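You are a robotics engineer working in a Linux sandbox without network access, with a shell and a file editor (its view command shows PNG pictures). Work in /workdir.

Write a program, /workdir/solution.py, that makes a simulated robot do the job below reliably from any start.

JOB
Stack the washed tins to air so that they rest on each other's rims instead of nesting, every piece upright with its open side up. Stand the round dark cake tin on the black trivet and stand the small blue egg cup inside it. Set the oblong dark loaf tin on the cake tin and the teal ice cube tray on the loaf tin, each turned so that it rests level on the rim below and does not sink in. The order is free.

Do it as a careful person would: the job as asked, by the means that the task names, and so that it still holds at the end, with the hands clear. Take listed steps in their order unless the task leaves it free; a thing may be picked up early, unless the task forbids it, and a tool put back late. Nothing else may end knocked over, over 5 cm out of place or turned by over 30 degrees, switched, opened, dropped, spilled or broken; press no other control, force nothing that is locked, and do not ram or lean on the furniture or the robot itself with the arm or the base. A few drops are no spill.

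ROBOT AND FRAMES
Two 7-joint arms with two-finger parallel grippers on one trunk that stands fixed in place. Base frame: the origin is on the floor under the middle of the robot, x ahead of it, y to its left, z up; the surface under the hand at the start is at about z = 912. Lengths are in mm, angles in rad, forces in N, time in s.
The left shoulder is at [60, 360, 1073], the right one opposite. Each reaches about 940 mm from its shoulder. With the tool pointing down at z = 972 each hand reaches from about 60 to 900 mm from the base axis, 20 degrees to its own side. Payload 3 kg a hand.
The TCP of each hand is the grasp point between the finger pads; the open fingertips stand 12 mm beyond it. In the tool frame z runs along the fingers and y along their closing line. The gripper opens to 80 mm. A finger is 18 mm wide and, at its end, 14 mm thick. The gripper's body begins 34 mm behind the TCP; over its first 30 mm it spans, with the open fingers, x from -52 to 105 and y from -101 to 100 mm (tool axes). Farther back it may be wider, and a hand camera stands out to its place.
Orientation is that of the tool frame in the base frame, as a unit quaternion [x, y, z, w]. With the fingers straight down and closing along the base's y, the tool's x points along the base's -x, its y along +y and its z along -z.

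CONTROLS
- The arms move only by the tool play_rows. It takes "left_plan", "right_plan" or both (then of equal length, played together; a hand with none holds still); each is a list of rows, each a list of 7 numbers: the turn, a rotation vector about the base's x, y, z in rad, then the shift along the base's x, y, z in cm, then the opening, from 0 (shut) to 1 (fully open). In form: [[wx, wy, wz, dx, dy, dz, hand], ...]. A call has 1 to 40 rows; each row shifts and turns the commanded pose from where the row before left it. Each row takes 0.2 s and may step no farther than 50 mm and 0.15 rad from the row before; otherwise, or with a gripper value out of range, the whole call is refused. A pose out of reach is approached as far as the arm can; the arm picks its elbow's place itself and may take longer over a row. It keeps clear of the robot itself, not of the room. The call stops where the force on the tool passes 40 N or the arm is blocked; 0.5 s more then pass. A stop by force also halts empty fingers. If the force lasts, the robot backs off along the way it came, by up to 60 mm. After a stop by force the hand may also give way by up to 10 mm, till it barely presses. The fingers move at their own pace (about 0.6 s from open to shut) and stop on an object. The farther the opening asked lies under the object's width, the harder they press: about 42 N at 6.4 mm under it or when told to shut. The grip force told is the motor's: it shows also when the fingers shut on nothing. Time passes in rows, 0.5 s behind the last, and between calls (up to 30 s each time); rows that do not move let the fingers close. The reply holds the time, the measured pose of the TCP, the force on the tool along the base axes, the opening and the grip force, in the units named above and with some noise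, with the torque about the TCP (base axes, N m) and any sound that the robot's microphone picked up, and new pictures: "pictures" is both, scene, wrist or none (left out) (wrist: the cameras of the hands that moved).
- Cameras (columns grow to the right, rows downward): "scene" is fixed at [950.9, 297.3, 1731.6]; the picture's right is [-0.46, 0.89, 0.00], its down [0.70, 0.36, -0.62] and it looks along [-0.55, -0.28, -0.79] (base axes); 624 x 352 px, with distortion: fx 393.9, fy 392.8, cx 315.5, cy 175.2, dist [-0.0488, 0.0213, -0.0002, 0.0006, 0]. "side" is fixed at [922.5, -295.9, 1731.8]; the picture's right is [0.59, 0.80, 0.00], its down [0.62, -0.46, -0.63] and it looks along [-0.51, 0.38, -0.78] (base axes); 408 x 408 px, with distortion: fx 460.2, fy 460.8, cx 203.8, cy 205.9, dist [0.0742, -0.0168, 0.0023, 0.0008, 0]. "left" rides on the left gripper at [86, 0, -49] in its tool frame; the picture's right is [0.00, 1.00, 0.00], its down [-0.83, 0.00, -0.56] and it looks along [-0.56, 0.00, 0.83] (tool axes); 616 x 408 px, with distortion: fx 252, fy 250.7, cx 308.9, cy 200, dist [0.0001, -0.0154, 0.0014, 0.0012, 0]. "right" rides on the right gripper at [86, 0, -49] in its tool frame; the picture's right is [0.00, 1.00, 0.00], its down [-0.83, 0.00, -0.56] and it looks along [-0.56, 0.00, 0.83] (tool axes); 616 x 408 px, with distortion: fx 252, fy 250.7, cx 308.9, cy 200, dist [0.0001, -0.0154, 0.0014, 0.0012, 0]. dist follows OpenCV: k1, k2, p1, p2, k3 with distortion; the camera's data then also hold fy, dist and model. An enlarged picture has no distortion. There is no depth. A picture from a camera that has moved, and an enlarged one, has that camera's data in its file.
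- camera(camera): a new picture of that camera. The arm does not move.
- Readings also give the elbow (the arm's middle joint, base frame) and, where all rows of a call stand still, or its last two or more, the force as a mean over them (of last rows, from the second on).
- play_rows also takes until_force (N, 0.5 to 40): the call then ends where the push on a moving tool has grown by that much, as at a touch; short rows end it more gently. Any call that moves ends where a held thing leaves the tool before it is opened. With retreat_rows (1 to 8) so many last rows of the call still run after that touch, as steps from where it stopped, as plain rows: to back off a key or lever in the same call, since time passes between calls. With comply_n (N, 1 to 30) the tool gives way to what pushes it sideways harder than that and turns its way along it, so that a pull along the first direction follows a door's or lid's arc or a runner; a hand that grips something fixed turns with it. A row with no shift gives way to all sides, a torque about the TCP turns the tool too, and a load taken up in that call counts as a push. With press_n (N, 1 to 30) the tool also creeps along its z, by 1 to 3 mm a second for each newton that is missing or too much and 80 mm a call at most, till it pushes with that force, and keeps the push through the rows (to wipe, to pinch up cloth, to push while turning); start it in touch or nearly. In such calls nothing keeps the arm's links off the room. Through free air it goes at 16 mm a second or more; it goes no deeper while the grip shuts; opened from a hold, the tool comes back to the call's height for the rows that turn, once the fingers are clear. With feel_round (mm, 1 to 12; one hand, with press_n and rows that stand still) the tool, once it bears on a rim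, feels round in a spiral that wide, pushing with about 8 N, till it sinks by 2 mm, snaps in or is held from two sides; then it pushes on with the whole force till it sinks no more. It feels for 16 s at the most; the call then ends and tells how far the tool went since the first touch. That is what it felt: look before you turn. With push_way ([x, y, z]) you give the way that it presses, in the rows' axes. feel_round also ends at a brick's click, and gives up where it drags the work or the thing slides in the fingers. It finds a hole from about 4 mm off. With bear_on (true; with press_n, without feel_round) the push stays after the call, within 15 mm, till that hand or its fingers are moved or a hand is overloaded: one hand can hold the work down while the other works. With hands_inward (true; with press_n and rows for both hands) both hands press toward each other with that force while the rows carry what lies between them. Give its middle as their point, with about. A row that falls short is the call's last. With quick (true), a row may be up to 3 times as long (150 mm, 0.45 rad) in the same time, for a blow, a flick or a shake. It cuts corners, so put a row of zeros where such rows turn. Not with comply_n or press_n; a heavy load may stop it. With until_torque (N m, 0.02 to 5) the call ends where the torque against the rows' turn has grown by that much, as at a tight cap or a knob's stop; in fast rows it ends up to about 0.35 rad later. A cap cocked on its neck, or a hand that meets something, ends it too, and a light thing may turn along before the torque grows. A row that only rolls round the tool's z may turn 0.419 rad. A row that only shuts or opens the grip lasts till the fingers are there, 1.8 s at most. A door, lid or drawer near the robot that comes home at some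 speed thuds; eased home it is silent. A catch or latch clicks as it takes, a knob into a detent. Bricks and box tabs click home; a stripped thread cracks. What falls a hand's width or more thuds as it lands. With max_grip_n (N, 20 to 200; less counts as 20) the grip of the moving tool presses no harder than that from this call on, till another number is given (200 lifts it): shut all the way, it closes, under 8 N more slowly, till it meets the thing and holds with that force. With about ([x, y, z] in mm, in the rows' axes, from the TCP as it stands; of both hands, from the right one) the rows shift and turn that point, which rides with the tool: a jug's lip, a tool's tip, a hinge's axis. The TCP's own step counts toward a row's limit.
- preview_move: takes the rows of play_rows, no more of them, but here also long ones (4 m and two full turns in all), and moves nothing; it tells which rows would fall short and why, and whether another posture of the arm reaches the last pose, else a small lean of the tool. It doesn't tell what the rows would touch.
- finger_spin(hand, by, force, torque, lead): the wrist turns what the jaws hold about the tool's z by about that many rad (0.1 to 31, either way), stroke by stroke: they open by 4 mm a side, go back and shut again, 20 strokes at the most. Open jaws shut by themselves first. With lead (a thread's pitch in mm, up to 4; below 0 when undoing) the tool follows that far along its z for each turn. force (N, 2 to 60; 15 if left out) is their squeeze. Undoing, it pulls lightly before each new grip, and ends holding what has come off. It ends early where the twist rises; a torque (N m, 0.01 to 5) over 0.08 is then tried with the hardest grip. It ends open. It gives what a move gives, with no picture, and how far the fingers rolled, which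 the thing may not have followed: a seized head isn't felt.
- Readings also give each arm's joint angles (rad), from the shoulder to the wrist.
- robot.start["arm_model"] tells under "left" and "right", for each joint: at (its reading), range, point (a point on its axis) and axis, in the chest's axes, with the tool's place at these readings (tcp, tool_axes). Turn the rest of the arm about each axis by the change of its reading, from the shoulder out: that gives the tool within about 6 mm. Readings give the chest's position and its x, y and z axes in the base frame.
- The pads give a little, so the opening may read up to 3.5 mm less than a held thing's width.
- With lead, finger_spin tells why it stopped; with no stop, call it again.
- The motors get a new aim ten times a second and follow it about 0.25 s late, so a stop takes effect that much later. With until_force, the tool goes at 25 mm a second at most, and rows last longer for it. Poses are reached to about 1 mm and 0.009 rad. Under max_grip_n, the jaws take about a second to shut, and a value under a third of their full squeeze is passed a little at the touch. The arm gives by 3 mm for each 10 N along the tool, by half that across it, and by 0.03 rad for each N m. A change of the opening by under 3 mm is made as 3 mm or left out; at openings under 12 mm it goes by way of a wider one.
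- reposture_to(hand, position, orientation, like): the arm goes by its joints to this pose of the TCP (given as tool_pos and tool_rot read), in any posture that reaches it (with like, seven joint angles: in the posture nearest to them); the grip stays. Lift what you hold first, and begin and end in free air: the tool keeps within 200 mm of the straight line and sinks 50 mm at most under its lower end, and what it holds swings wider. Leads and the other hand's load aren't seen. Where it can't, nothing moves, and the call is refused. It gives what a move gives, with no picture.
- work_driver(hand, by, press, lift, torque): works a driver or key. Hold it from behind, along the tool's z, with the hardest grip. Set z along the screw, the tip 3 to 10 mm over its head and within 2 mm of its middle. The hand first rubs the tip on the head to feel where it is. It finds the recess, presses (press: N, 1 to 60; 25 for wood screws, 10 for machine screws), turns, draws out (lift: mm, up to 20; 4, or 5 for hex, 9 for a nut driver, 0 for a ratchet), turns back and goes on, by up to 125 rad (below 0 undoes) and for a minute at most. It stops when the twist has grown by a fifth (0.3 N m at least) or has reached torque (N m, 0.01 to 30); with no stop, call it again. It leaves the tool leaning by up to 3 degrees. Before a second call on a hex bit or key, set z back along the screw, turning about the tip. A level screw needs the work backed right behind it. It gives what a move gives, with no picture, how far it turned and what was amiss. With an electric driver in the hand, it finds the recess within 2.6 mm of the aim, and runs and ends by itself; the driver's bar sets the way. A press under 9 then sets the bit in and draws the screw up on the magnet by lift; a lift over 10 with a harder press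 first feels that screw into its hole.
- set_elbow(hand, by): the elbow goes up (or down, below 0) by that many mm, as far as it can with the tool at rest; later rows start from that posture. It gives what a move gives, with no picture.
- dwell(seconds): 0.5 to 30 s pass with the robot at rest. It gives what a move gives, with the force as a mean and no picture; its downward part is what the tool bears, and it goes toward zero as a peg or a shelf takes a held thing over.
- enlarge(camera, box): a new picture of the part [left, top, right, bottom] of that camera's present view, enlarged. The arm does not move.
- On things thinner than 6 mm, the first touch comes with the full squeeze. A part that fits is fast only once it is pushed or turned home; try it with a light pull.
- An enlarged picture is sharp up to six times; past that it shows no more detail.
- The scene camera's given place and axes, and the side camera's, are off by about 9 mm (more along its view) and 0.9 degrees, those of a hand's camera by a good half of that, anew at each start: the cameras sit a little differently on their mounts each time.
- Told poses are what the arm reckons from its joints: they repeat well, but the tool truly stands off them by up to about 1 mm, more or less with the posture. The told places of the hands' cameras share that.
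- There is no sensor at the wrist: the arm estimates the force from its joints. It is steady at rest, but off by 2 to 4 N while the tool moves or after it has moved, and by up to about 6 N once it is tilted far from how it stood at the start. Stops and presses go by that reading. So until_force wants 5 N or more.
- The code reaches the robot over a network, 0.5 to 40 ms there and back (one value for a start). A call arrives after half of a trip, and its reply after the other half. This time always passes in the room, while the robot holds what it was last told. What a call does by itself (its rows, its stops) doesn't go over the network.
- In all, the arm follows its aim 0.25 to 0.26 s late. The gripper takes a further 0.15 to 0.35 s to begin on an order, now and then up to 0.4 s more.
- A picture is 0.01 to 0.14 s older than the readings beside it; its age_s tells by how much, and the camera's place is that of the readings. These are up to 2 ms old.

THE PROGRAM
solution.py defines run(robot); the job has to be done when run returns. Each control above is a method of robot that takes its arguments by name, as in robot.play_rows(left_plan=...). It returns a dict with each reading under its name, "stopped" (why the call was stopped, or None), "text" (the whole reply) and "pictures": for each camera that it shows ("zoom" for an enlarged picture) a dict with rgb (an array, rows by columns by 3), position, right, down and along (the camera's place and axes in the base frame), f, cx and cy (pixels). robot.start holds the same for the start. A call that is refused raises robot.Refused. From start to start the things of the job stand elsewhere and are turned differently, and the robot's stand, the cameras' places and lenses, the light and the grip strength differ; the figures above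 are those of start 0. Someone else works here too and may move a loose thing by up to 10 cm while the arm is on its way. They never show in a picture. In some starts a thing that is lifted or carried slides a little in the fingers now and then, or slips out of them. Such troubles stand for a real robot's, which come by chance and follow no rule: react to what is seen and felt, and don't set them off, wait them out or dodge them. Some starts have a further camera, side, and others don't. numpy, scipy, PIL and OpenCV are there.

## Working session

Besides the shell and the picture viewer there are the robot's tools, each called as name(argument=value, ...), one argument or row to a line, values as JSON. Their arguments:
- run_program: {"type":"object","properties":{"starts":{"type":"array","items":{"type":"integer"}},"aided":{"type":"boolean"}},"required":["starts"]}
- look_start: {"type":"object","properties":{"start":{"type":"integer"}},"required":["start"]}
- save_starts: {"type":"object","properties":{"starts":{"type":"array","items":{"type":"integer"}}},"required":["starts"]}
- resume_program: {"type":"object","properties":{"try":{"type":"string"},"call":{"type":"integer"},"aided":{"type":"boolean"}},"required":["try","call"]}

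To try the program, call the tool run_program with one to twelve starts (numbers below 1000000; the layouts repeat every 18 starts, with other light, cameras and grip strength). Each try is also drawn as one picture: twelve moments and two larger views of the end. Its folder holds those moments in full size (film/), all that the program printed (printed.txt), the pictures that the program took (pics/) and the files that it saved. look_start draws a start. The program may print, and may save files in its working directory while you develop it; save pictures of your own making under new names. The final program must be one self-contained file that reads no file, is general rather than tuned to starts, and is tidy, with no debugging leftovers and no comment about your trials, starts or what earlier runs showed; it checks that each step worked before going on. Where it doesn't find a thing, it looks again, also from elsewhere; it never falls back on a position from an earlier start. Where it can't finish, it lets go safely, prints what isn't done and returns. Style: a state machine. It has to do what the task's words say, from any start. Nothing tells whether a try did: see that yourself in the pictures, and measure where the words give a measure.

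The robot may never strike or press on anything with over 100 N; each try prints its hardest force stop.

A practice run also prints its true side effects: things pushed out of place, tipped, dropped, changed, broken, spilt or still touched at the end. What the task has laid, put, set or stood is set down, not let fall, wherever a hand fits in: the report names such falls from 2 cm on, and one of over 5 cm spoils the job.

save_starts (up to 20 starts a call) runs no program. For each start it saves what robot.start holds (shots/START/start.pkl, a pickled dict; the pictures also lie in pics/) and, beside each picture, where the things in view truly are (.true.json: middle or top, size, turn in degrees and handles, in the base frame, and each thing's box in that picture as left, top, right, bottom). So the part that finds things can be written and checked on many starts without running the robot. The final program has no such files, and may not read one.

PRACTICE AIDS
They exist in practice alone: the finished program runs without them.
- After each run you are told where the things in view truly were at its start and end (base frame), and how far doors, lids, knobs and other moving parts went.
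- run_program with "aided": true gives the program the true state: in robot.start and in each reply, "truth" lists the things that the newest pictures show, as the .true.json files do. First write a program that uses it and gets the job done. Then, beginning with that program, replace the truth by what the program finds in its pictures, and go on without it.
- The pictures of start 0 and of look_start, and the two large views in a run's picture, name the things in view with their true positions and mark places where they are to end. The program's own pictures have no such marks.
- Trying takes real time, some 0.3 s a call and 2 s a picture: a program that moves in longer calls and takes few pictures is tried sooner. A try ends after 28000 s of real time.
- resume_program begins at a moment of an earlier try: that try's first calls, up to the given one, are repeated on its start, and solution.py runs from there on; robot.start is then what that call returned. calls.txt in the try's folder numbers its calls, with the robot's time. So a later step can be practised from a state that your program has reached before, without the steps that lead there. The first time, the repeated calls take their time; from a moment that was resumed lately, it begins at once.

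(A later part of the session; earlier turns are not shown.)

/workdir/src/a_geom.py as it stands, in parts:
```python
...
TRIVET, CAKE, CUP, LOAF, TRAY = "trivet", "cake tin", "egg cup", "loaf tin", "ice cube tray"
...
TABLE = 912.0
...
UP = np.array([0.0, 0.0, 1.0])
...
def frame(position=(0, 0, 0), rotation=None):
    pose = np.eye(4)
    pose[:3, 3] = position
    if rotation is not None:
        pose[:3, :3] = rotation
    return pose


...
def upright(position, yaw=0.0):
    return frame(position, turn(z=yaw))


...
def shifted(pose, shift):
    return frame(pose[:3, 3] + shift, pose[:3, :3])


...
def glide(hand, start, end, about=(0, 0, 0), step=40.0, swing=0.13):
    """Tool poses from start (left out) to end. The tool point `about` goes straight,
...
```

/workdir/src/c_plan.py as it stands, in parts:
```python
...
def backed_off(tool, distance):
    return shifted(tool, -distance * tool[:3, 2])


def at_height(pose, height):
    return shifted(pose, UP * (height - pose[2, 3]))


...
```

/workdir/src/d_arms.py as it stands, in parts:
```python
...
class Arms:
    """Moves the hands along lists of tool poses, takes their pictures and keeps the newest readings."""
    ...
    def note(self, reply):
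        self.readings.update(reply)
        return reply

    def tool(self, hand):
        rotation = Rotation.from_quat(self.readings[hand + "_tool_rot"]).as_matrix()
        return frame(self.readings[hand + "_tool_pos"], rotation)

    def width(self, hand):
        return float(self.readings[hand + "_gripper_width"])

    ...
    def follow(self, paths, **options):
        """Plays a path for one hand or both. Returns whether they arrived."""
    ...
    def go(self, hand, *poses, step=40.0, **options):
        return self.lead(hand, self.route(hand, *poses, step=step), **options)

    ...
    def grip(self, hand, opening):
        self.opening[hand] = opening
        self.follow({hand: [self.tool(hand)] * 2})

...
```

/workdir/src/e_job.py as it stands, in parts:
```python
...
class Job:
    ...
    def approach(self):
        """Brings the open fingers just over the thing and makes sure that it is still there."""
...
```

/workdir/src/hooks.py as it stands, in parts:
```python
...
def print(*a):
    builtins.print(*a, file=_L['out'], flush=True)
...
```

resume_program(
  try="020_start118",
  call=70,
  aided=true,
)

```text
start 118: the program ran to its end; ended at 159 s after 4 calls; force stops 0; side effects: loaf tin is still touched; picture: runs/021_start118/film.png
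truly, at the start (base frame, mm): cake tin middle [530.0, 100.0, 949.0], turned 0.0 degrees; trivet middle [740.0, 100.0, 921.0], turned -90.0 degrees; egg cup middle [559.0, -387.0, 943.0], turned -159.0 degrees; loaf tin middle [632.0, 316.0, 947.0], turned 170.0 degrees; ice cube tray middle [574.0, -173.0, 928.0], turned -84.0 degrees; saucepan lid middle [953.0, -66.0, 1027.0], turned -130.0 degrees; saucepan middle [900.0, -130.0, 961.0], turned -130.0 degrees; flask cup middle [1050.0, -270.0, 1144.0], turned -90.0 degrees
truly, at the end (base frame, mm): cake tin middle [738.0, 99.0, 967.0], turned 6.0 degrees; trivet middle [740.0, 100.0, 921.0], turned -90.0 degrees; egg cup middle [699.0, 72.0, 965.0], turned -99.0 degrees; loaf tin middle [632.0, 314.0, 984.0], turned 170.0 degrees; ice cube tray middle [574.0, -173.0, 928.0], turned -84.0 degrees; tea towel middle [618.0, 600.0, 915.0], its own corners [[493.0, 442.0, 913.0], [498.0, 443.0, 915.0], [497.0, 450.0, 916.0], [498.0, 454.0, 918.0]], 26% lying open; colander middle [940.0, 430.0, 974.0], turned -80.0 degrees; measuring jug middle [990.0, 130.0, 984.0], turned -60.0 degrees
truly, parts that move: top left unit drawer slides from 0 (shut) to 600 (open) mm: 0 at the start, 0 to 0 on the way, 0 at the end; dial turns from 0 (shut) to 355 (open) degrees: 0 at the start, 0 to 0 on the way, 0 at the end; second left unit drawer slides from 0 (shut) to 600 (open) mm: 0 at the start, 0 to 0 on the way, 0 at the end
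{'clock': 157.4, 'left_tool_pos': [640.3, 365.9, 998.8], 'left_tool_rot': [0.084, 0.994, -0.064, -0.009], 'left_gripper_width': 3.0, 'left_gripper_force': 24.2, 'left_wrist_force': [-1.2, -1.6, -5.3], 'left_moment': [0.34, -0.21, -0.23]}
{'name': 'cake tin', 'centre': [738.0, 99.0, 967.0], 'size': [210.0, 207.0, 75.0], 'yaw': 6.0, 'tilt': 0, 'foot_top_z': [930.0, 1005.0]}
{'name': 'loaf tin', 'centre': [632.0, 313.0, 983.0], 'size': [250.0, 130.0, 70.0], 'yaw': 170.0, 'tilt': 1, 'foot_top_z': [947.0, 1019.0]}
clock: 157.4
left_tool_pos: [640.3, 365.9, 998.8]
left_tool_rot: [0.084, 0.994, -0.064, -0.009]
left_wrist_force: [-1.2, -1.6, -5.3]
left_moment: [0.34, -0.21, -0.23]
left_gripper_width: 3.0
left_gripper_force: 24.2
left_joint angles: [-0.037, 0.19, -0.005, 2.011, 0.152, 0.981, -0.297]
left_elbow: [200.9, 366.3, 1368.0]
right_tool_pos: [529.9, -54.6, 1315.7]
right_tool_rot: [-0.581, 0.766, 0.164, 0.218]
right_wrist_force: [-0.1, 0.9, 1.6]
right_moment: [-0.3, 0.09, 0.09]
right_gripper_width: 68.
{'clock': 158.9, 'left_tool_pos': [640.7, 366.0, 999.4], 'left_tool_rot': [0.084, 0.994, -0.067, -0.007], 'left_gripper_width': 3.0, 'left_gripper_force': 23.7, 'left_wrist_force': [-1.4, -1.0, -6.0], 'left_moment': [0.31, -0.28, -0.22]}
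{'name': 'cake tin', 'centre': [738.0, 99.0, 967.0], 'size': [210.0, 207.0, 75.0], 'yaw': 6.0, 'tilt': 0, 'foot_top_z': [930.0, 1005.0]}
{'name': 'loaf tin', 'centre': [632.0, 314.0, 984.0], 'size': [250.0, 130.0, 70.0], 'yaw': 170.0, 'tilt': 1, 'foot_top_z': [948.0, 1020.0]}
{}
{'name': 'cake tin', 'centre': [738.0, 99.0, 967.0], 'size': [210.0, 207.0, 75.0], 'yaw': 6.0, 'tilt': 0, 'foot_top_z': [930.0, 1005.0]}
{'name': 'loaf tin', 'centre': [632.0, 314.0, 984.0], 'size': [250.0, 130.0, 70.0], 'yaw': 170.0, 'tilt': 1, 'foot_top_z': [948.0, 1020.0]}
```

resume_program(
  try="020_start118",
  call=72,
  aided=true,
)

```text
start 118: the program ran to its end; ended at 163 s after 4 calls; force stops 0; side effects: loaf tin is still touched; picture: runs/022_start118/film.png
truly, at the start (base frame, mm): cake tin middle [530.0, 100.0, 949.0], turned 0.0 degrees; trivet middle [740.0, 100.0, 921.0], turned -90.0 degrees; egg cup middle [559.0, -387.0, 943.0], turned -159.0 degrees; loaf tin middle [632.0, 316.0, 947.0], turned 170.0 degrees; ice cube tray middle [574.0, -173.0, 928.0], turned -84.0 degrees; saucepan lid middle [953.0, -66.0, 1027.0], turned -130.0 degrees; saucepan middle [900.0, -130.0, 961.0], turned -130.0 degrees; flask cup middle [1050.0, -270.0, 1144.0], turned -90.0 degrees
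truly, at the end (base frame, mm): cake tin middle [738.0, 99.0, 967.0], turned 6.0 degrees; egg cup middle [699.0, 72.0, 965.0], turned -99.0 degrees; loaf tin middle [632.0, 314.0, 984.0], turned 170.0 degrees; ice cube tray middle [574.0, -173.0, 928.0], turned -84.0 degrees; tea towel middle [618.0, 600.0, 915.0], its own corners [[493.0, 442.0, 913.0], [498.0, 443.0, 915.0], [497.0, 450.0, 916.0], [498.0, 454.0, 918.0]], 26% lying open; colander middle [940.0, 430.0, 974.0], turned -80.0 degrees; measuring jug middle [990.0, 130.0, 984.0], turned -60.0 degrees
{'clock': 161.1, 'left_tool_pos': [640.5, 366.1, 999.3], 'left_tool_rot': [0.084, 0.994, -0.068, -0.007], 'left_gripper_width': 3.0, 'left_gripper_force': 24.2, 'left_wrist_force': [-0.4, -0.8, -5.1], 'left_moment': [0.38, -0.16, -0.2]}
{'name': 'cake tin', 'centre': [738.0, 99.0, 967.0], 'size': [210.0, 207.0, 75.0], 'yaw': 6.0, 'tilt': 0, 'foot_top_z': [930.0, 1005.0]}
{'name': 'loaf tin', 'centre': [632.0, 314.0, 984.0], 'size': [250.0, 130.0, 70.0], 'yaw': 170.0, 'tilt': 1, 'foot_top_z': [948.0, 1020.0]}
clock: 161.1
left_tool_pos: [640.5, 366.1, 999.3]
left_tool_rot: [0.084, 0.994, -0.068, -0.007]
left_wrist_force: [-0.4, -0.8, -5.1]
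left_moment: [0.38, -0.16, -0.2]
left_gripper_width: 3.0
left_gripper_force: 24.2
left_joint angles: [-0.04, 0.188, -0.005, 2.012, 0.161, 0.977, -0.305]
left_elbow: [199.9, 366.3, 1368.0]
right_tool_pos: [634.4, -169.6, 1373.4]
right_tool_rot: [-0.551, 0.799, 0.136, 0.199]
right_wrist_force: [-1.9, -0.1, 1.2]
right_moment: [0.01, -0.22, 0.03]
right_gripper_width: 6
{'clock': 162.7, 'left_tool_pos': [640.5, 366.1, 999.4], 'left_tool_rot': [0.084, 0.994, -0.067, -0.006], 'left_gripper_width': 3.0, 'left_gripper_force': 24.1, 'left_wrist_force': [-0.6, -0.9, -5.0], 'left_moment': [0.39, -0.17, -0.2]}
{'name': 'cake tin', 'centre': [738.0, 99.0, 967.0], 'size': [210.0, 207.0, 75.0], 'yaw': 6.0, 'tilt': 0, 'foot_top_z': [930.0, 1005.0]}
{'name': 'loaf tin', 'centre': [632.0, 314.0, 984.0], 'size': [250.0, 130.0, 70.0], 'yaw': 170.0, 'tilt': 1, 'foot_top_z': [948.0, 1020.0]}
{}
{'name': 'cake tin', 'centre': [738.0, 99.0, 967.0], 'size': [210.0, 207.0, 75.0], 'yaw': 6.0, 'tilt': 0, 'foot_top_z': [930.0, 1005.0]}
{'name': 'loaf tin', 'centre': [632.0, 314.0, 984.0], 'size': [250.0, 130.0, 70.0], 'yaw': 170.0, 'tilt': 1, 'foot_top_z': [948.0, 1020.0]}
```

resume_program(
  try="020_start118",
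  call=73,
  aided=true,
)

```text
start 118: the program ran to its end; ended at 167 s after 4 calls; force stops 0; side effects: loaf tin tipped; loaf tin is still touched; picture: runs/023_start118/film.png
truly, at the start (base frame, mm): cake tin middle [530.0, 100.0, 949.0], turned 0.0 degrees; trivet middle [740.0, 100.0, 921.0], turned -90.0 degrees; egg cup middle [559.0, -387.0, 943.0], turned -159.0 degrees; loaf tin middle [632.0, 316.0, 947.0], turned 170.0 degrees; ice cube tray middle [574.0, -173.0, 928.0], turned -84.0 degrees; saucepan lid middle [953.0, -66.0, 1027.0], turned -130.0 degrees; saucepan middle [900.0, -130.0, 961.0], turned -130.0 degrees; flask cup middle [1050.0, -270.0, 1144.0], turned -90.0 degrees
truly, at the end (base frame, mm): cake tin middle [757.0, 28.0, 967.0], turned -1.0 degrees; trivet middle [740.0, 100.0, 921.0], turned -90.0 degrees; egg cup middle [716.0, 7.0, 965.0], turned -106.0 degrees; loaf tin middle [710.0, 164.0, 1011.0], turned -159.0 degrees; ice cube tray middle [574.0, -173.0, 928.0], turned -84.0 degrees; measuring jug middle [990.0, 130.0, 984.0], turned -60.0 degrees; saucepan lid middle [953.0, -66.0, 1027.0], turned -130.0 degrees; saucepan middle [900.0, -130.0, 961.0], turned -130.0 degrees; colander middle [940.0, 430.0, 974.0], turned -80.0 degrees; dial middle [1060.0, 0.0, 960.0], turned to 0.0 degrees (shut 0.0, open 355.0); kitchen timer middle [1060.0, 0.0, 929.0], turned -90.0 degrees
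truly, parts that move: dial turns from 0 (shut) to 355 (open) degrees: 0 at the start, 0 to 0 on the way, 0 at the end
{'clock': 165.3, 'left_tool_pos': [718.1, 145.4, 1092.3], 'left_tool_rot': [-0.18, 0.98, -0.085, 0.009], 'left_gripper_width': 3.8, 'left_gripper_force': 24.2, 'left_wrist_force': [-1.6, 0.6, -4.2], 'left_moment': [0.07, -0.32, -0.06]}
{'name': 'cake tin', 'centre': [757.0, 28.0, 967.0], 'size': [210.0, 207.0, 75.0], 'yaw': -1.0, 'tilt': 0, 'foot_top_z': [930.0, 1005.0]}
{'name': 'loaf tin', 'centre': [710.0, 164.0, 1011.0], 'size': [250.0, 130.0, 70.0], 'yaw': -159.0, 'tilt': 81, 'foot_top_z': [939.0, 1083.0]}
clock: 165.3
left_tool_pos: [718.1, 145.4, 1092.3]
left_tool_rot: [-0.18, 0.98, -0.085, 0.009]
left_wrist_force: [-1.6, 0.6, -4.2]
left_moment: [0.07, -0.32, -0.06]
left_gripper_width: 3.8
left_gripper_force: 24.2
left_joint angles: [0.213, 0.386, 0.082, 1.515, 0.124, 1.15, 0.604]
left_elbow: [248.9, 312.3, 1335.0]
right_tool_pos: [634.6, -169.4, 1373.6]
right_tool_rot: [-0.551, 0.799, 0.135, 0.199]
right_wrist_force: [0.2, -0.1, 0.2]
right_moment: [0.02, 0.01, 0.04]
right_gripper_width: 68.0
ri
{'clock': 166.8, 'left_tool_pos': [717.7, 145.1, 1091.8], 'left_tool_rot': [-0.18, 0.98, -0.085, 0.009], 'left_gripper_width': 3.8, 'left_gripper_force': 24.0, 'left_wrist_force': [-0.6, 0.3, -4.3], 'left_moment': [0.08, -0.19, -0.1]}
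{'name': 'cake tin', 'centre': [757.0, 28.0, 967.0], 'size': [210.0, 207.0, 75.0], 'yaw': -1.0, 'tilt': 0, 'foot_top_z': [930.0, 1005.0]}
{'name': 'loaf tin', 'centre': [710.0, 164.0, 1011.0], 'size': [250.0, 130.0, 70.0], 'yaw': -159.0, 'tilt': 81, 'foot_top_z': [939.0, 1082.0]}
{}
{'name': 'cake tin', 'centre': [757.0, 28.0, 967.0], 'size': [210.0, 207.0, 75.0], 'yaw': -1.0, 'tilt': 0, 'foot_top_z': [930.0, 1005.0]}
{'name': 'loaf tin', 'centre': [710.0, 164.0, 1011.0], 'size': [250.0, 130.0, 70.0], 'yaw': -159.0, 'tilt': 81, 'foot_top_z': [939.0, 1082.0]}
```

```bash
cd /workdir && sed -n 140,300p src/c_plan.py
```

```text
                cost = 0.03 * extra + 0.01 * dodge + 0.3 * max(strain(hand, pose) for pose in path[1:])
                if cost < best[1]:
                    points = np.vstack([apply(pose, body) for pose in path[1:]])
                    cost += crowding(self.gap(points, name), least=least) + self.clutter(points)
                    if cost < best[1]:
                        best = path[1:], cost
        return best

    def plan(self, name, start, grasps, goals, shunned=()):
        """The best hand, grasp and goal for moving a thing to one of the (pose, cost) goals, or None."""
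        options = []
        for hand in HANDS:
            for grasp in grasps:
                tool = start @ grasp.tool
                take = grasp.cost + strain(hand, tool) + 0.5 * strain(hand, backed_off(tool, HOVER))
                take += self.hand_cost(hand, tool, grasp.pinch.opening, name, start)
                take += 0.002 * abs(tool[1, 3] - shoulder(hand)[1])
                take += sum(3.0 for side, tried in shunned if side == hand and same_pose(tried, tool, 25, 0.4))
                if take == math.inf or tool[2, 2] > -0.6:
                    continue
                for goal, cost in goals:
                    there = goal @ grasp.tool
                    cost += 0.5 * strain(hand, there) + strain(hand, poised(name, goal) @ grasp.tool)
                    cost += take + 0.3 * abs(twist(hand, there) - twist(hand, tool))
                    options.append(Plan(hand, grasp, goal, cost))
        shortlist = []
        for hand, grasp, goal, cost in sorted(options, key=lambda option: option.cost)[:800]:
            there = goal @ grasp.tool
            cost += self.hand_cost(hand, there, grasp.pinch.release, name, goal)
            shortlist.append(Plan(hand, grasp, goal, cost))
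        best = Plan(None, None, None, math.inf)
        for rank, (hand, grasp, goal, cost) in enumerate(sorted(shortlist, key=lambda option: option.cost)[:80]):
            if cost >= best.cost - 0.5 or (rank >= 20 and best.hand):
                break
            lifted = shifted(start @ grasp.tool, UP * CLEARANCE)
            cost += self.carry_path(hand, name, lifted, inverse(grasp.tool), goal, 45.0)[1]
            if cost < best.cost:
                best = Plan(hand, grasp, goal, cost)
        return best if best.hand else None

    def goals(self, name):
        """Where the thing belongs, as (pose, cost) choices."""
        seat = self.seat(name)
        if name == TRAY:
            return [(upright(seat, yaw_of(self.poses[LOAF]) + across + skew), 3.0 * abs(skew))
                    for across in (-math.pi / 2, math.pi / 2) for skew in (0.0, -0.25, 0.25)]
        yaws = yaw_of(self.poses[name]) + np.radians(np.arange(0, 360, 15))
        if name == CUP:
            shifts = [size * turn(z=angle) @ (-1, 0, 0) for size in (15, 32, 48) for angle in (-0.6, 0.6)]
            return [(upright(seat + shift, yaw), np.linalg.norm(shift) / 30) for shift in shifts for yaw in yaws[::2]]
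        if name == LOAF:
            return [(upright(seat, yaw), self.hindrance(upright(seat, yaw))) for yaw in yaws]
        return [(upright(seat, yaw), 0.0) for yaw in yaws]

    def stacking(self, name, start, shunned=()):
        return self.plan(name, start, grasps_of(name), self.goals(name), shunned)

    def relay(self, name, shunned):
        """A plan to move a thing to a vacated place from which it is easier to stack. Its cost covers both moves."""
        start, stops = self.poses[name], []
        for home, swing in ((name, 0.0), (CAKE, 0.0), (CAKE, math.pi / 2)):
            stop = upright((*self.homes[home][:2, 3], TABLE), yaw_of(self.homes[name]) + swing)
            body = apply(stop, SKIN[name])
            cost = RELAY_COST + crowding(self.gap(body, name), wanted=25.0, least=8.0) + self.clutter(body)
            if cost < math.inf and apart(stop, start) > 25 and (onward := self.stacking(name, stop)):
                stops.append((stop, cost + onward.cost))
        return self.plan(name, start, grasps_of(name), stops, shunned)

    def spots(self):
        """Free places for the egg cup, as (position, cost): on the table, since things stood there or on both sides."""
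        cup, cake, trivet = (at_height(self.homes[name], TABLE)[:3, 3] for name in (CUP, CAKE, TRIVET))
        places = [start + part * (end - start) for start, end in ((cup, trivet), (cake, cup), (cake, trivet))
                  for part in (0.0, 0.12, 0.24)]
        rings = [circle(30, 25, 15)[0] + place for place in places]
        return [(place, crowding(self.gap(ring, CUP), wanted=60.0, least=15.0) + self.clutter(ring))
                for place, ring in zip(places, rings)]

    def rescue(self, shunned):
        """A plan to stand the fallen egg cup up or, if it lies awkwardly for that, to lay it where it does not."""
        def awkward(pose):
            tool, pinch, _ = righting_grasps()[0]
            return min(strain(hand, pose @ tool) + self.hand_cost(hand, pose @ tool, pinch.opening, CUP, pose)
                       for hand in HANDS)

        spots = [(place, yaw, cost) for place, cost in self.spots() if cost < math.inf
                 for yaw in np.radians(np.arange(0, 360, 20))]
        standing = [(upright(place, yaw), cost) for place, yaw, cost in spots]
        flat = [(pose := lying(place + UP * CUP_MIDDLE_LYING, yaw), 10 + cost + awkward(pose))
                for place, yaw, cost in spots]
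        return cheapest(self.plan(CUP, self.poses[CUP], righting_grasps(), standing, shunned),
                        self.plan(CUP, self.poses[CUP], freeing_grasps(), flat, shunned))

    def hindrance(self, loaf):
        """How awkward a loaf tin at this pose makes it to lift the tray and to lay it across."""
        rib = frame((0, 0, HEIGHT[LOAF] + 22 + CLEARANCE))
        ends = [loaf @ rib @ frame((0, y, 0)) for y in (-TRAY_PITCH, TRAY_PITCH)]
        cost = min(strain(hand, frame(end[:3, 3], pointing_down())) for hand in HANDS for end in ends)
        column = apply(self.poses[TRAY], SKIN[TRAY])
        column[:, 2] = loaf[2, 3] + HEIGHT[LOAF] - 2
        return min(cost + min(crowding(distance_to(LOAF, loaf, column).min(), wanted=30.0), 4.0) / 2, 5.0)
```

```bash
cd /workdir && cat > src/m_probe.py <<'E'


def run(robot):
    A = Arms(robot); A.opening['left'] = 0.0
    def show(tag):
        r = A.note(robot.camera(camera='right'))
        t = {t['name']: t for t in r['truth']}
        l = t.get(LOAF, {})
        print(tag, r.get('clock'), np.round(A.tool('left')[:3, 3]), A.width('left'), A.readings['left_gripper_force'], A.readings['left_wrist_force'], A.readings['left_moment'], l.get('centre'), l.get('tilt'), l.get('foot_top_z'), t.get(CAKE, {}).get('centre'))
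    start = A.tool('left')
    end = frame((718.1, 145.4, 1092.3), Rotation.from_quat([-0.18, 0.98, -0.085, 0.009]).as_matrix())
    path = glide('left', start, at_height(start, 1092.3), step=25) + glide('left', at_height(start, 1092.3), end, step=25, swing=0.09)
    show('start')
    for k in range(0, len(path), 1):
        ok = A.follow({'left': path[k:k + 1]}); show(f'{k} {ok} {A.readings["stopped"]}')
E
cat src/a_geom.py src/b_vision.py src/c_plan.py src/d_arms.py src/m_probe.py > solution.py
```

```text
(no output)
```

resume_program(
  try="020_start118",
  call=72,
  aided=true,
)

```text
start 118: the program ran to its end; ended at 173 s after 29 calls; force stops 0; side effects: loaf tin tipped; loaf tin is still touched; picture: runs/024_start118/film.png
truly, at the start (base frame, mm): cake tin middle [530.0, 100.0, 949.0], turned 0.0 degrees; trivet middle [740.0, 100.0, 921.0], turned -90.0 degrees; egg cup middle [559.0, -387.0, 943.0], turned -159.0 degrees; loaf tin middle [632.0, 316.0, 947.0], turned 170.0 degrees; ice cube tray middle [574.0, -173.0, 928.0], turned -84.0 degrees; saucepan lid middle [953.0, -66.0, 1027.0], turned -130.0 degrees; saucepan middle [900.0, -130.0, 961.0], turned -130.0 degrees; flask cup middle [1050.0, -270.0, 1144.0], turned -90.0 degrees
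truly, at the end (base frame, mm): cake tin middle [755.0, 28.0, 967.0], turned 0.0 degrees; trivet middle [740.0, 100.0, 921.0], turned -90.0 degrees; egg cup middle [714.0, 6.0, 965.0], turned -105.0 degrees; loaf tin middle [711.0, 165.0, 1016.0], turned -159.0 degrees; ice cube tray middle [574.0, -173.0, 928.0], turned -84.0 degrees; measuring jug middle [990.0, 130.0, 984.0], turned -60.0 degrees; saucepan lid middle [953.0, -66.0, 1027.0], turned -130.0 degrees; saucepan middle [900.0, -130.0, 961.0], turned -130.0 degrees; colander middle [940.0, 430.0, 974.0], turned -80.0 degrees; dial middle [1060.0, 0.0, 960.0], turned to 0.0 degrees (shut 0.0, open 355.0); kitchen timer middle [1060.0, 0.0, 929.0], turned -90.0 degrees
truly, parts that move: dial turns from 0 (shut) to 355 (open) degrees: 0 at the start, 0 to 0 on the way, 0 at the end
start None [640. 366. 999.] 3.0 24.2 [-0.4, -0.8, -5.1] [0.38, -0.16, -0.2] [632.0, 314.0, 984.0] 1 [948.0, 1020.0] [738.0, 99.0, 967.0]
0 True None None [ 641.  366. 1022.] 3.0 23.7 [-3.0, -0.3, -6.1] [0.23, -0.36, -0.06] [632.0, 314.0, 1007.0] 1 [971.0, 1043.0] [738.0, 99.0, 967.0]
1 True None None [ 640.  366. 1046.] 18.6 6.2 [-0.7, 1.3, -4.7] [0.3, -0.17, 0.0] [637.0, 341.0, 990.0] 44 [919.0, 1061.0] [738.0, 99.0, 967.0]
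2 True None None [ 640.  366. 1070.] 4.2 24.0 [-2.5, -2.0, -6.0] [0.05, -0.17, -0.07] [644.0, 388.0, 994.0] 81 [924.0, 1064.0] [738.0, 99.0, 967.0]
3 True None None [ 640.  366. 1092.] 3.8 24.0 [-0.1, 1.0, -5.9] [-0.28, -0.01, -0.13] [645.0, 389.0, 1017.0] 82 [947.0, 1086.0] [738.0, 99.0, 967.0]
4 True None None [ 649.  344. 1092.] 3.8 24.3 [-2.3, 0.8, -5.7] [-0.14, -0.34, 0.02] [652.0, 367.0, 1017.0] 82 [947.0, 1087.0] [738.0, 99.0, 967.0]
5 True None None [ 656.  321. 1093.] 3.8 24.2 [-1.4, 0.1, -5.5] [-0.19, -0.15, -0.19] [658.0, 343.0, 1017.0] 81 [947.0, 1087.0] [738.0, 99.0, 967.0]
6 True None None [ 663.  301. 1092.] 3.8 24.2 [-2.7, -0.1, -1.8] [-0.09, -0.11, -0.11] [664.0, 323.0, 1016.0] 81 [946.0, 1087.0] [738.0, 99.0, 967.0]
7 True None None [ 672.  278. 1092.] 3.8 24.3 [-0.8, -1.1, -4.0] [-0.12, -0.12, -0.1] [671.0, 299.0, 1016.0] 81 [945.0, 1087.0] [738.0, 99.0, 967.0]
8 True None None [ 679.  255. 1092.] 3.8 24.1 [-1.2, -0.1, -5.0] [-0.05, -0.02, -0.16] [677.0, 277.0, 1017.0] 81 [946.0, 1087.0] [738.0, 99.0, 967.0]
9 True None None [ 687.  233. 1092.] 3.8 23.9 [-2.4, 0.5, -4.0] [-0.19, -0.25, -0.08] [684.0, 255.0, 1016.0] 81 [946.0, 1087.0] [738.0, 99.0, 967.0]
10 True None None [ 695.  212. 1092.] 3.8 23.8 [-1.3, 0.3, -4.4] [0.05, -0.07, 0.06] [691.0, 234.0, 1017.0] 81 [946.0, 1087.0] [739.0, 96.0, 967.0]
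11 True None None [ 702.  190. 1092.] 3.8 24.0 [0.2, 2.5, -5.3] [-0.05, 0.02, -0.09] [697.0, 210.0, 1016.0] 81 [944.0, 1087.0] [744.0, 73.0, 967.0]
12 True None None [ 710.  167. 1093.] 3.8 23.8 [-1.1, 3.3, -5.6] [-0.21, -0.22, -0.06] [704.0, 187.0, 1017.0] 80 [946.0, 1087.0] [749.0, 50.0, 967.0]
13 True None None [ 719.  145. 1092.] 3.8 24.0 [-0.1, 2.6, -4.2] [-0.04, -0.13, -0.14] [711.0, 165.0, 1016.0] 81 [945.0, 1087.0] [755.0, 28.0, 967.0]
```

```bash
cd /workdir
cat > src/m_probe.py <<'E'


def run(robot):
    A = Arms(robot); A.opening['left'] = 0.0
    def show(tag):
        r = A.note(robot.camera(camera='right'))
        t = {t['name']: t for t in r['truth']}
        l = t.get(LOAF, {})
        print(tag, np.round(A.tool('left')[:3, 3]), A.width('left'), A.readings['left_wrist_force'], l.get('centre'), l.get('yaw'), l.get('tilt'), l.get('foot_top_z'))
    start = A.tool('left')
    A.go('left', at_height(start, 1092.3), step=25); show('up')
    tin = upright((632, 316, TABLE), math.radians(170 - 180))
    out = tin[:3, 1]
    A.go('left', at_height(start, TABLE + 60), step=5, until_force=6); show('touch')
    t0 = A.tool('left')
    A.grip('left', 18.0); show('open')
    def lip(a): return out * (112 * math.cos(a) - 69 * math.sin(a)) + UP * (112 * math.sin(a) + 69 * math.cos(a))
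    a0 = math.radians(75.4)
    for lo in (65, 55, 45, 35, 25, 15, 5, 0):
        a = math.radians(lo)
        ok = A.go('left', shifted(t0, lip(a) - lip(a0) - UP * 12 * (1 - a / a0)), step=6, until_force=10); show(f'{lo} {ok}')
    A.grip('left', 32.0); show('release')
    A.go('left', backed_off(A.tool('left'), 60), step=17); show('clear')
E
cat src/a_geom.py src/b_vision.py src/c_plan.py src/d_arms.py src/m_probe.py > solution.py
```

```text
(no output)
```

resume_program(
  try="020_start118",
  call=72,
  aided=true,
)

```text
start 118: the program ran to its end; ended at 184 s after 26 calls; force stops 0; side effects: none; picture: runs/025_start118/film.png
truly, at the start (base frame, mm): cake tin middle [530.0, 100.0, 949.0], turned 0.0 degrees; trivet middle [740.0, 100.0, 921.0], turned -90.0 degrees; egg cup middle [559.0, -387.0, 943.0], turned -159.0 degrees; loaf tin middle [632.0, 316.0, 947.0], turned 170.0 degrees; ice cube tray middle [574.0, -173.0, 928.0], turned -84.0 degrees; saucepan lid middle [953.0, -66.0, 1027.0], turned -130.0 degrees; saucepan middle [900.0, -130.0, 961.0], turned -130.0 degrees; flask cup middle [1050.0, -270.0, 1144.0], turned -90.0 degrees
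truly, at the end (base frame, mm): cake tin middle [738.0, 99.0, 967.0], turned 6.0 degrees; egg cup middle [699.0, 72.0, 965.0], turned -99.0 degrees; loaf tin middle [663.0, 471.0, 951.0], turned 170.0 degrees; ice cube tray middle [574.0, -173.0, 928.0], turned -84.0 degrees; tea towel middle [621.0, 611.0, 917.0], its own corners [[517.0, 444.0, 913.0], [521.0, 447.0, 915.0], [519.0, 453.0, 916.0], [527.0, 460.0, 918.0]], 24% lying open; colander middle [940.0, 430.0, 974.0], turned -80.0 degrees; kitchen roll middle [1030.0, 710.0, 1027.0], turned -90.0 degrees
up [ 640.  366. 1092.] 0.0 [-1.4, 0.0, -1.9] [649.0, 407.0, 950.0] 166.0 3 [911.0, 989.0]
touch [640. 367. 986.] 0.0 [-1.5, -1.4, 0.3] [648.0, 406.0, 950.0] 166.0 4 [911.0, 989.0]
open [640. 367. 986.] 17.9 [-1.5, -1.4, 0.3] [645.0, 397.0, 950.0] 168.0 3 [911.0, 989.0]
65 True [644. 390. 989.] 17.9 [-1.3, -0.8, -1.2] [645.0, 397.0, 950.0] 168.0 3 [911.0, 989.0]
55 True [648. 411. 988.] 17.9 [-0.2, 0.0, -1.8] [645.0, 397.0, 950.0] 168.0 3 [911.0, 989.0]
45 True [652. 434. 985.] 17.5 [-0.9, -5.3, 0.5] [647.0, 406.0, 950.0] 169.0 2 [911.0, 989.0]
35 True [657. 456. 974.] 17.5 [-0.6, -3.5, 2.0] [647.0, 430.0, 958.0] 163.0 10 [912.0, 1004.0]
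25 False [660. 470. 970.] 17.9 [-1.6, -1.5, 3.1] [651.0, 444.0, 960.0] 163.0 13 [911.0, 1009.0]
15 False [661. 475. 970.] 17.9 [-1.6, -2.2, 3.7] [653.0, 450.0, 958.0] 164.0 11 [910.0, 1006.0]
5 False [663. 481. 969.] 17.9 [-1.9, -0.6, 4.4] [655.0, 455.0, 959.0] 164.0 12 [910.0, 1008.0]
0 False [665. 485. 968.] 17.9 [-3.3, -1.0, 4.3] [657.0, 459.0, 958.0] 164.0 12 [909.0, 1007.0]
release [665. 484. 968.] 31.2 [-3.7, -1.9, 5.1] [658.0, 464.0, 960.0] 164.0 14 [909.0, 1011.0]
clear [ 665.  492. 1026.] 31.5 [-1.0, 0.6, -1.5] [663.0, 471.0, 951.0] 170.0 2 [911.0, 991.0]
```

```bash
cd /workdir && tail -32 runs/024_start118/calls.txt | tr '\n' ';'
```

```text
70 157.4 s play_rows;71 157.4 s camera;72 161.1 s play_rows;73 161.2 s camera;74 161.9 s play_rows;75 162.0 s camera;76 162.7 s play_rows;77 162.8 s camera;78 163.7 s play_rows;79 163.7 s camera;80 164.5 s play_rows;81 164.5 s camera;82 165.3 s play_rows;83 165.3 s camera;84 166.1 s play_rows;85 166.1 s camera;86 166.9 s play_rows;87 166.9 s camera;88 167.8 s play_rows;89 167.9 s camera;90 168.6 s play_rows;91 168.7 s camera;92 169.4 s play_rows;93 169.5 s camera;94 170.2 s play_rows;95 170.3 s camera;96 171.2 s play_rows;97 171.2 s camera;98 172.1 s play_rows;99 172.2 s camera;100 173.1 s play_rows;101 173.1 s camera;
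```

resume_program(
  try="024_start118",
  call=80,
  aided=true,
)

```text
start 118: the program ran to its end; ended at 184 s after 26 calls; force stops 0; side effects: none; picture: runs/026_start118/film.png
truly, at the start (base frame, mm): cake tin middle [530.0, 100.0, 949.0], turned 0.0 degrees; trivet middle [740.0, 100.0, 921.0], turned -90.0 degrees; egg cup middle [559.0, -387.0, 943.0], turned -159.0 degrees; loaf tin middle [632.0, 316.0, 947.0], turned 170.0 degrees; ice cube tray middle [574.0, -173.0, 928.0], turned -84.0 degrees; saucepan lid middle [953.0, -66.0, 1027.0], turned -130.0 degrees; saucepan middle [900.0, -130.0, 961.0], turned -130.0 degrees; flask cup middle [1050.0, -270.0, 1144.0], turned -90.0 degrees
truly, at the end (base frame, mm): cake tin middle [738.0, 99.0, 967.0], turned 6.0 degrees; egg cup middle [699.0, 72.0, 965.0], turned -99.0 degrees; loaf tin middle [656.0, 452.0, 952.0], turned 170.0 degrees; ice cube tray middle [574.0, -173.0, 928.0], turned -84.0 degrees; tea towel middle [618.0, 600.0, 915.0], its own corners [[493.0, 442.0, 913.0], [498.0, 443.0, 915.0], [497.0, 450.0, 916.0], [498.0, 454.0, 918.0]], 26% lying open; colander middle [940.0, 430.0, 974.0], turned -80.0 degrees; kitchen roll middle [1030.0, 710.0, 1027.0], turned -90.0 degrees
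up [ 640.  366. 1092.] 3.8 [-0.4, 0.6, -4.9] [645.0, 389.0, 1017.0] 170.0 82 [948.0, 1086.0]
touch [ 641.  366. 1047.] 3.8 [-2.0, -1.5, -1.3] [646.0, 388.0, 972.0] 170.0 82 [903.0, 1041.0]
open [ 641.  366. 1047.] 17.9 [-1.8, -0.7, 1.3] [645.0, 387.0, 967.0] 170.0 76 [896.0, 1039.0]
65 True [ 644.  389. 1051.] 17.9 [-1.3, -1.5, -0.5] [646.0, 391.0, 969.0] 170.0 71 [896.0, 1042.0]
55 True [ 650.  412. 1049.] 17.9 [-0.8, -0.4, -1.6] [649.0, 408.0, 971.0] 170.0 54 [898.0, 1045.0]
45 True [ 653.  434. 1044.] 17.9 [-0.3, -2.8, -1.9] [650.0, 418.0, 971.0] 170.0 44 [900.0, 1041.0]
35 True [ 657.  455. 1036.] 18.2 [-0.4, 0.1, -2.3] [652.0, 428.0, 968.0] 170.0 34 [902.0, 1034.0]
25 True [ 660.  475. 1023.] 18.2 [-2.4, -1.1, -0.6] [654.0, 437.0, 963.0] 170.0 24 [905.0, 1022.0]
15 True [ 663.  492. 1008.] 17.9 [-2.6, -2.2, 0.1] [654.0, 436.0, 952.0] 170.0 4 [910.0, 993.0]
5 True [666. 507. 989.] 18.2 [-2.3, -0.6, 1.9] [655.0, 443.0, 953.0] 170.0 2 [915.0, 991.0]
0 True [668. 514. 978.] 18.2 [-3.8, -1.0, 1.4] [656.0, 452.0, 952.0] 170.0 2 [915.0, 990.0]
release [668. 514. 978.] 31.9 [-3.6, -0.2, 1.4] [656.0, 452.0, 952.0] 170.0 2 [915.0, 990.0]
clear [ 668.  522. 1038.] 31.9 [-0.6, 0.2, -1.9] [656.0, 452.0, 952.0] 170.0 2 [915.0, 990.0]
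```

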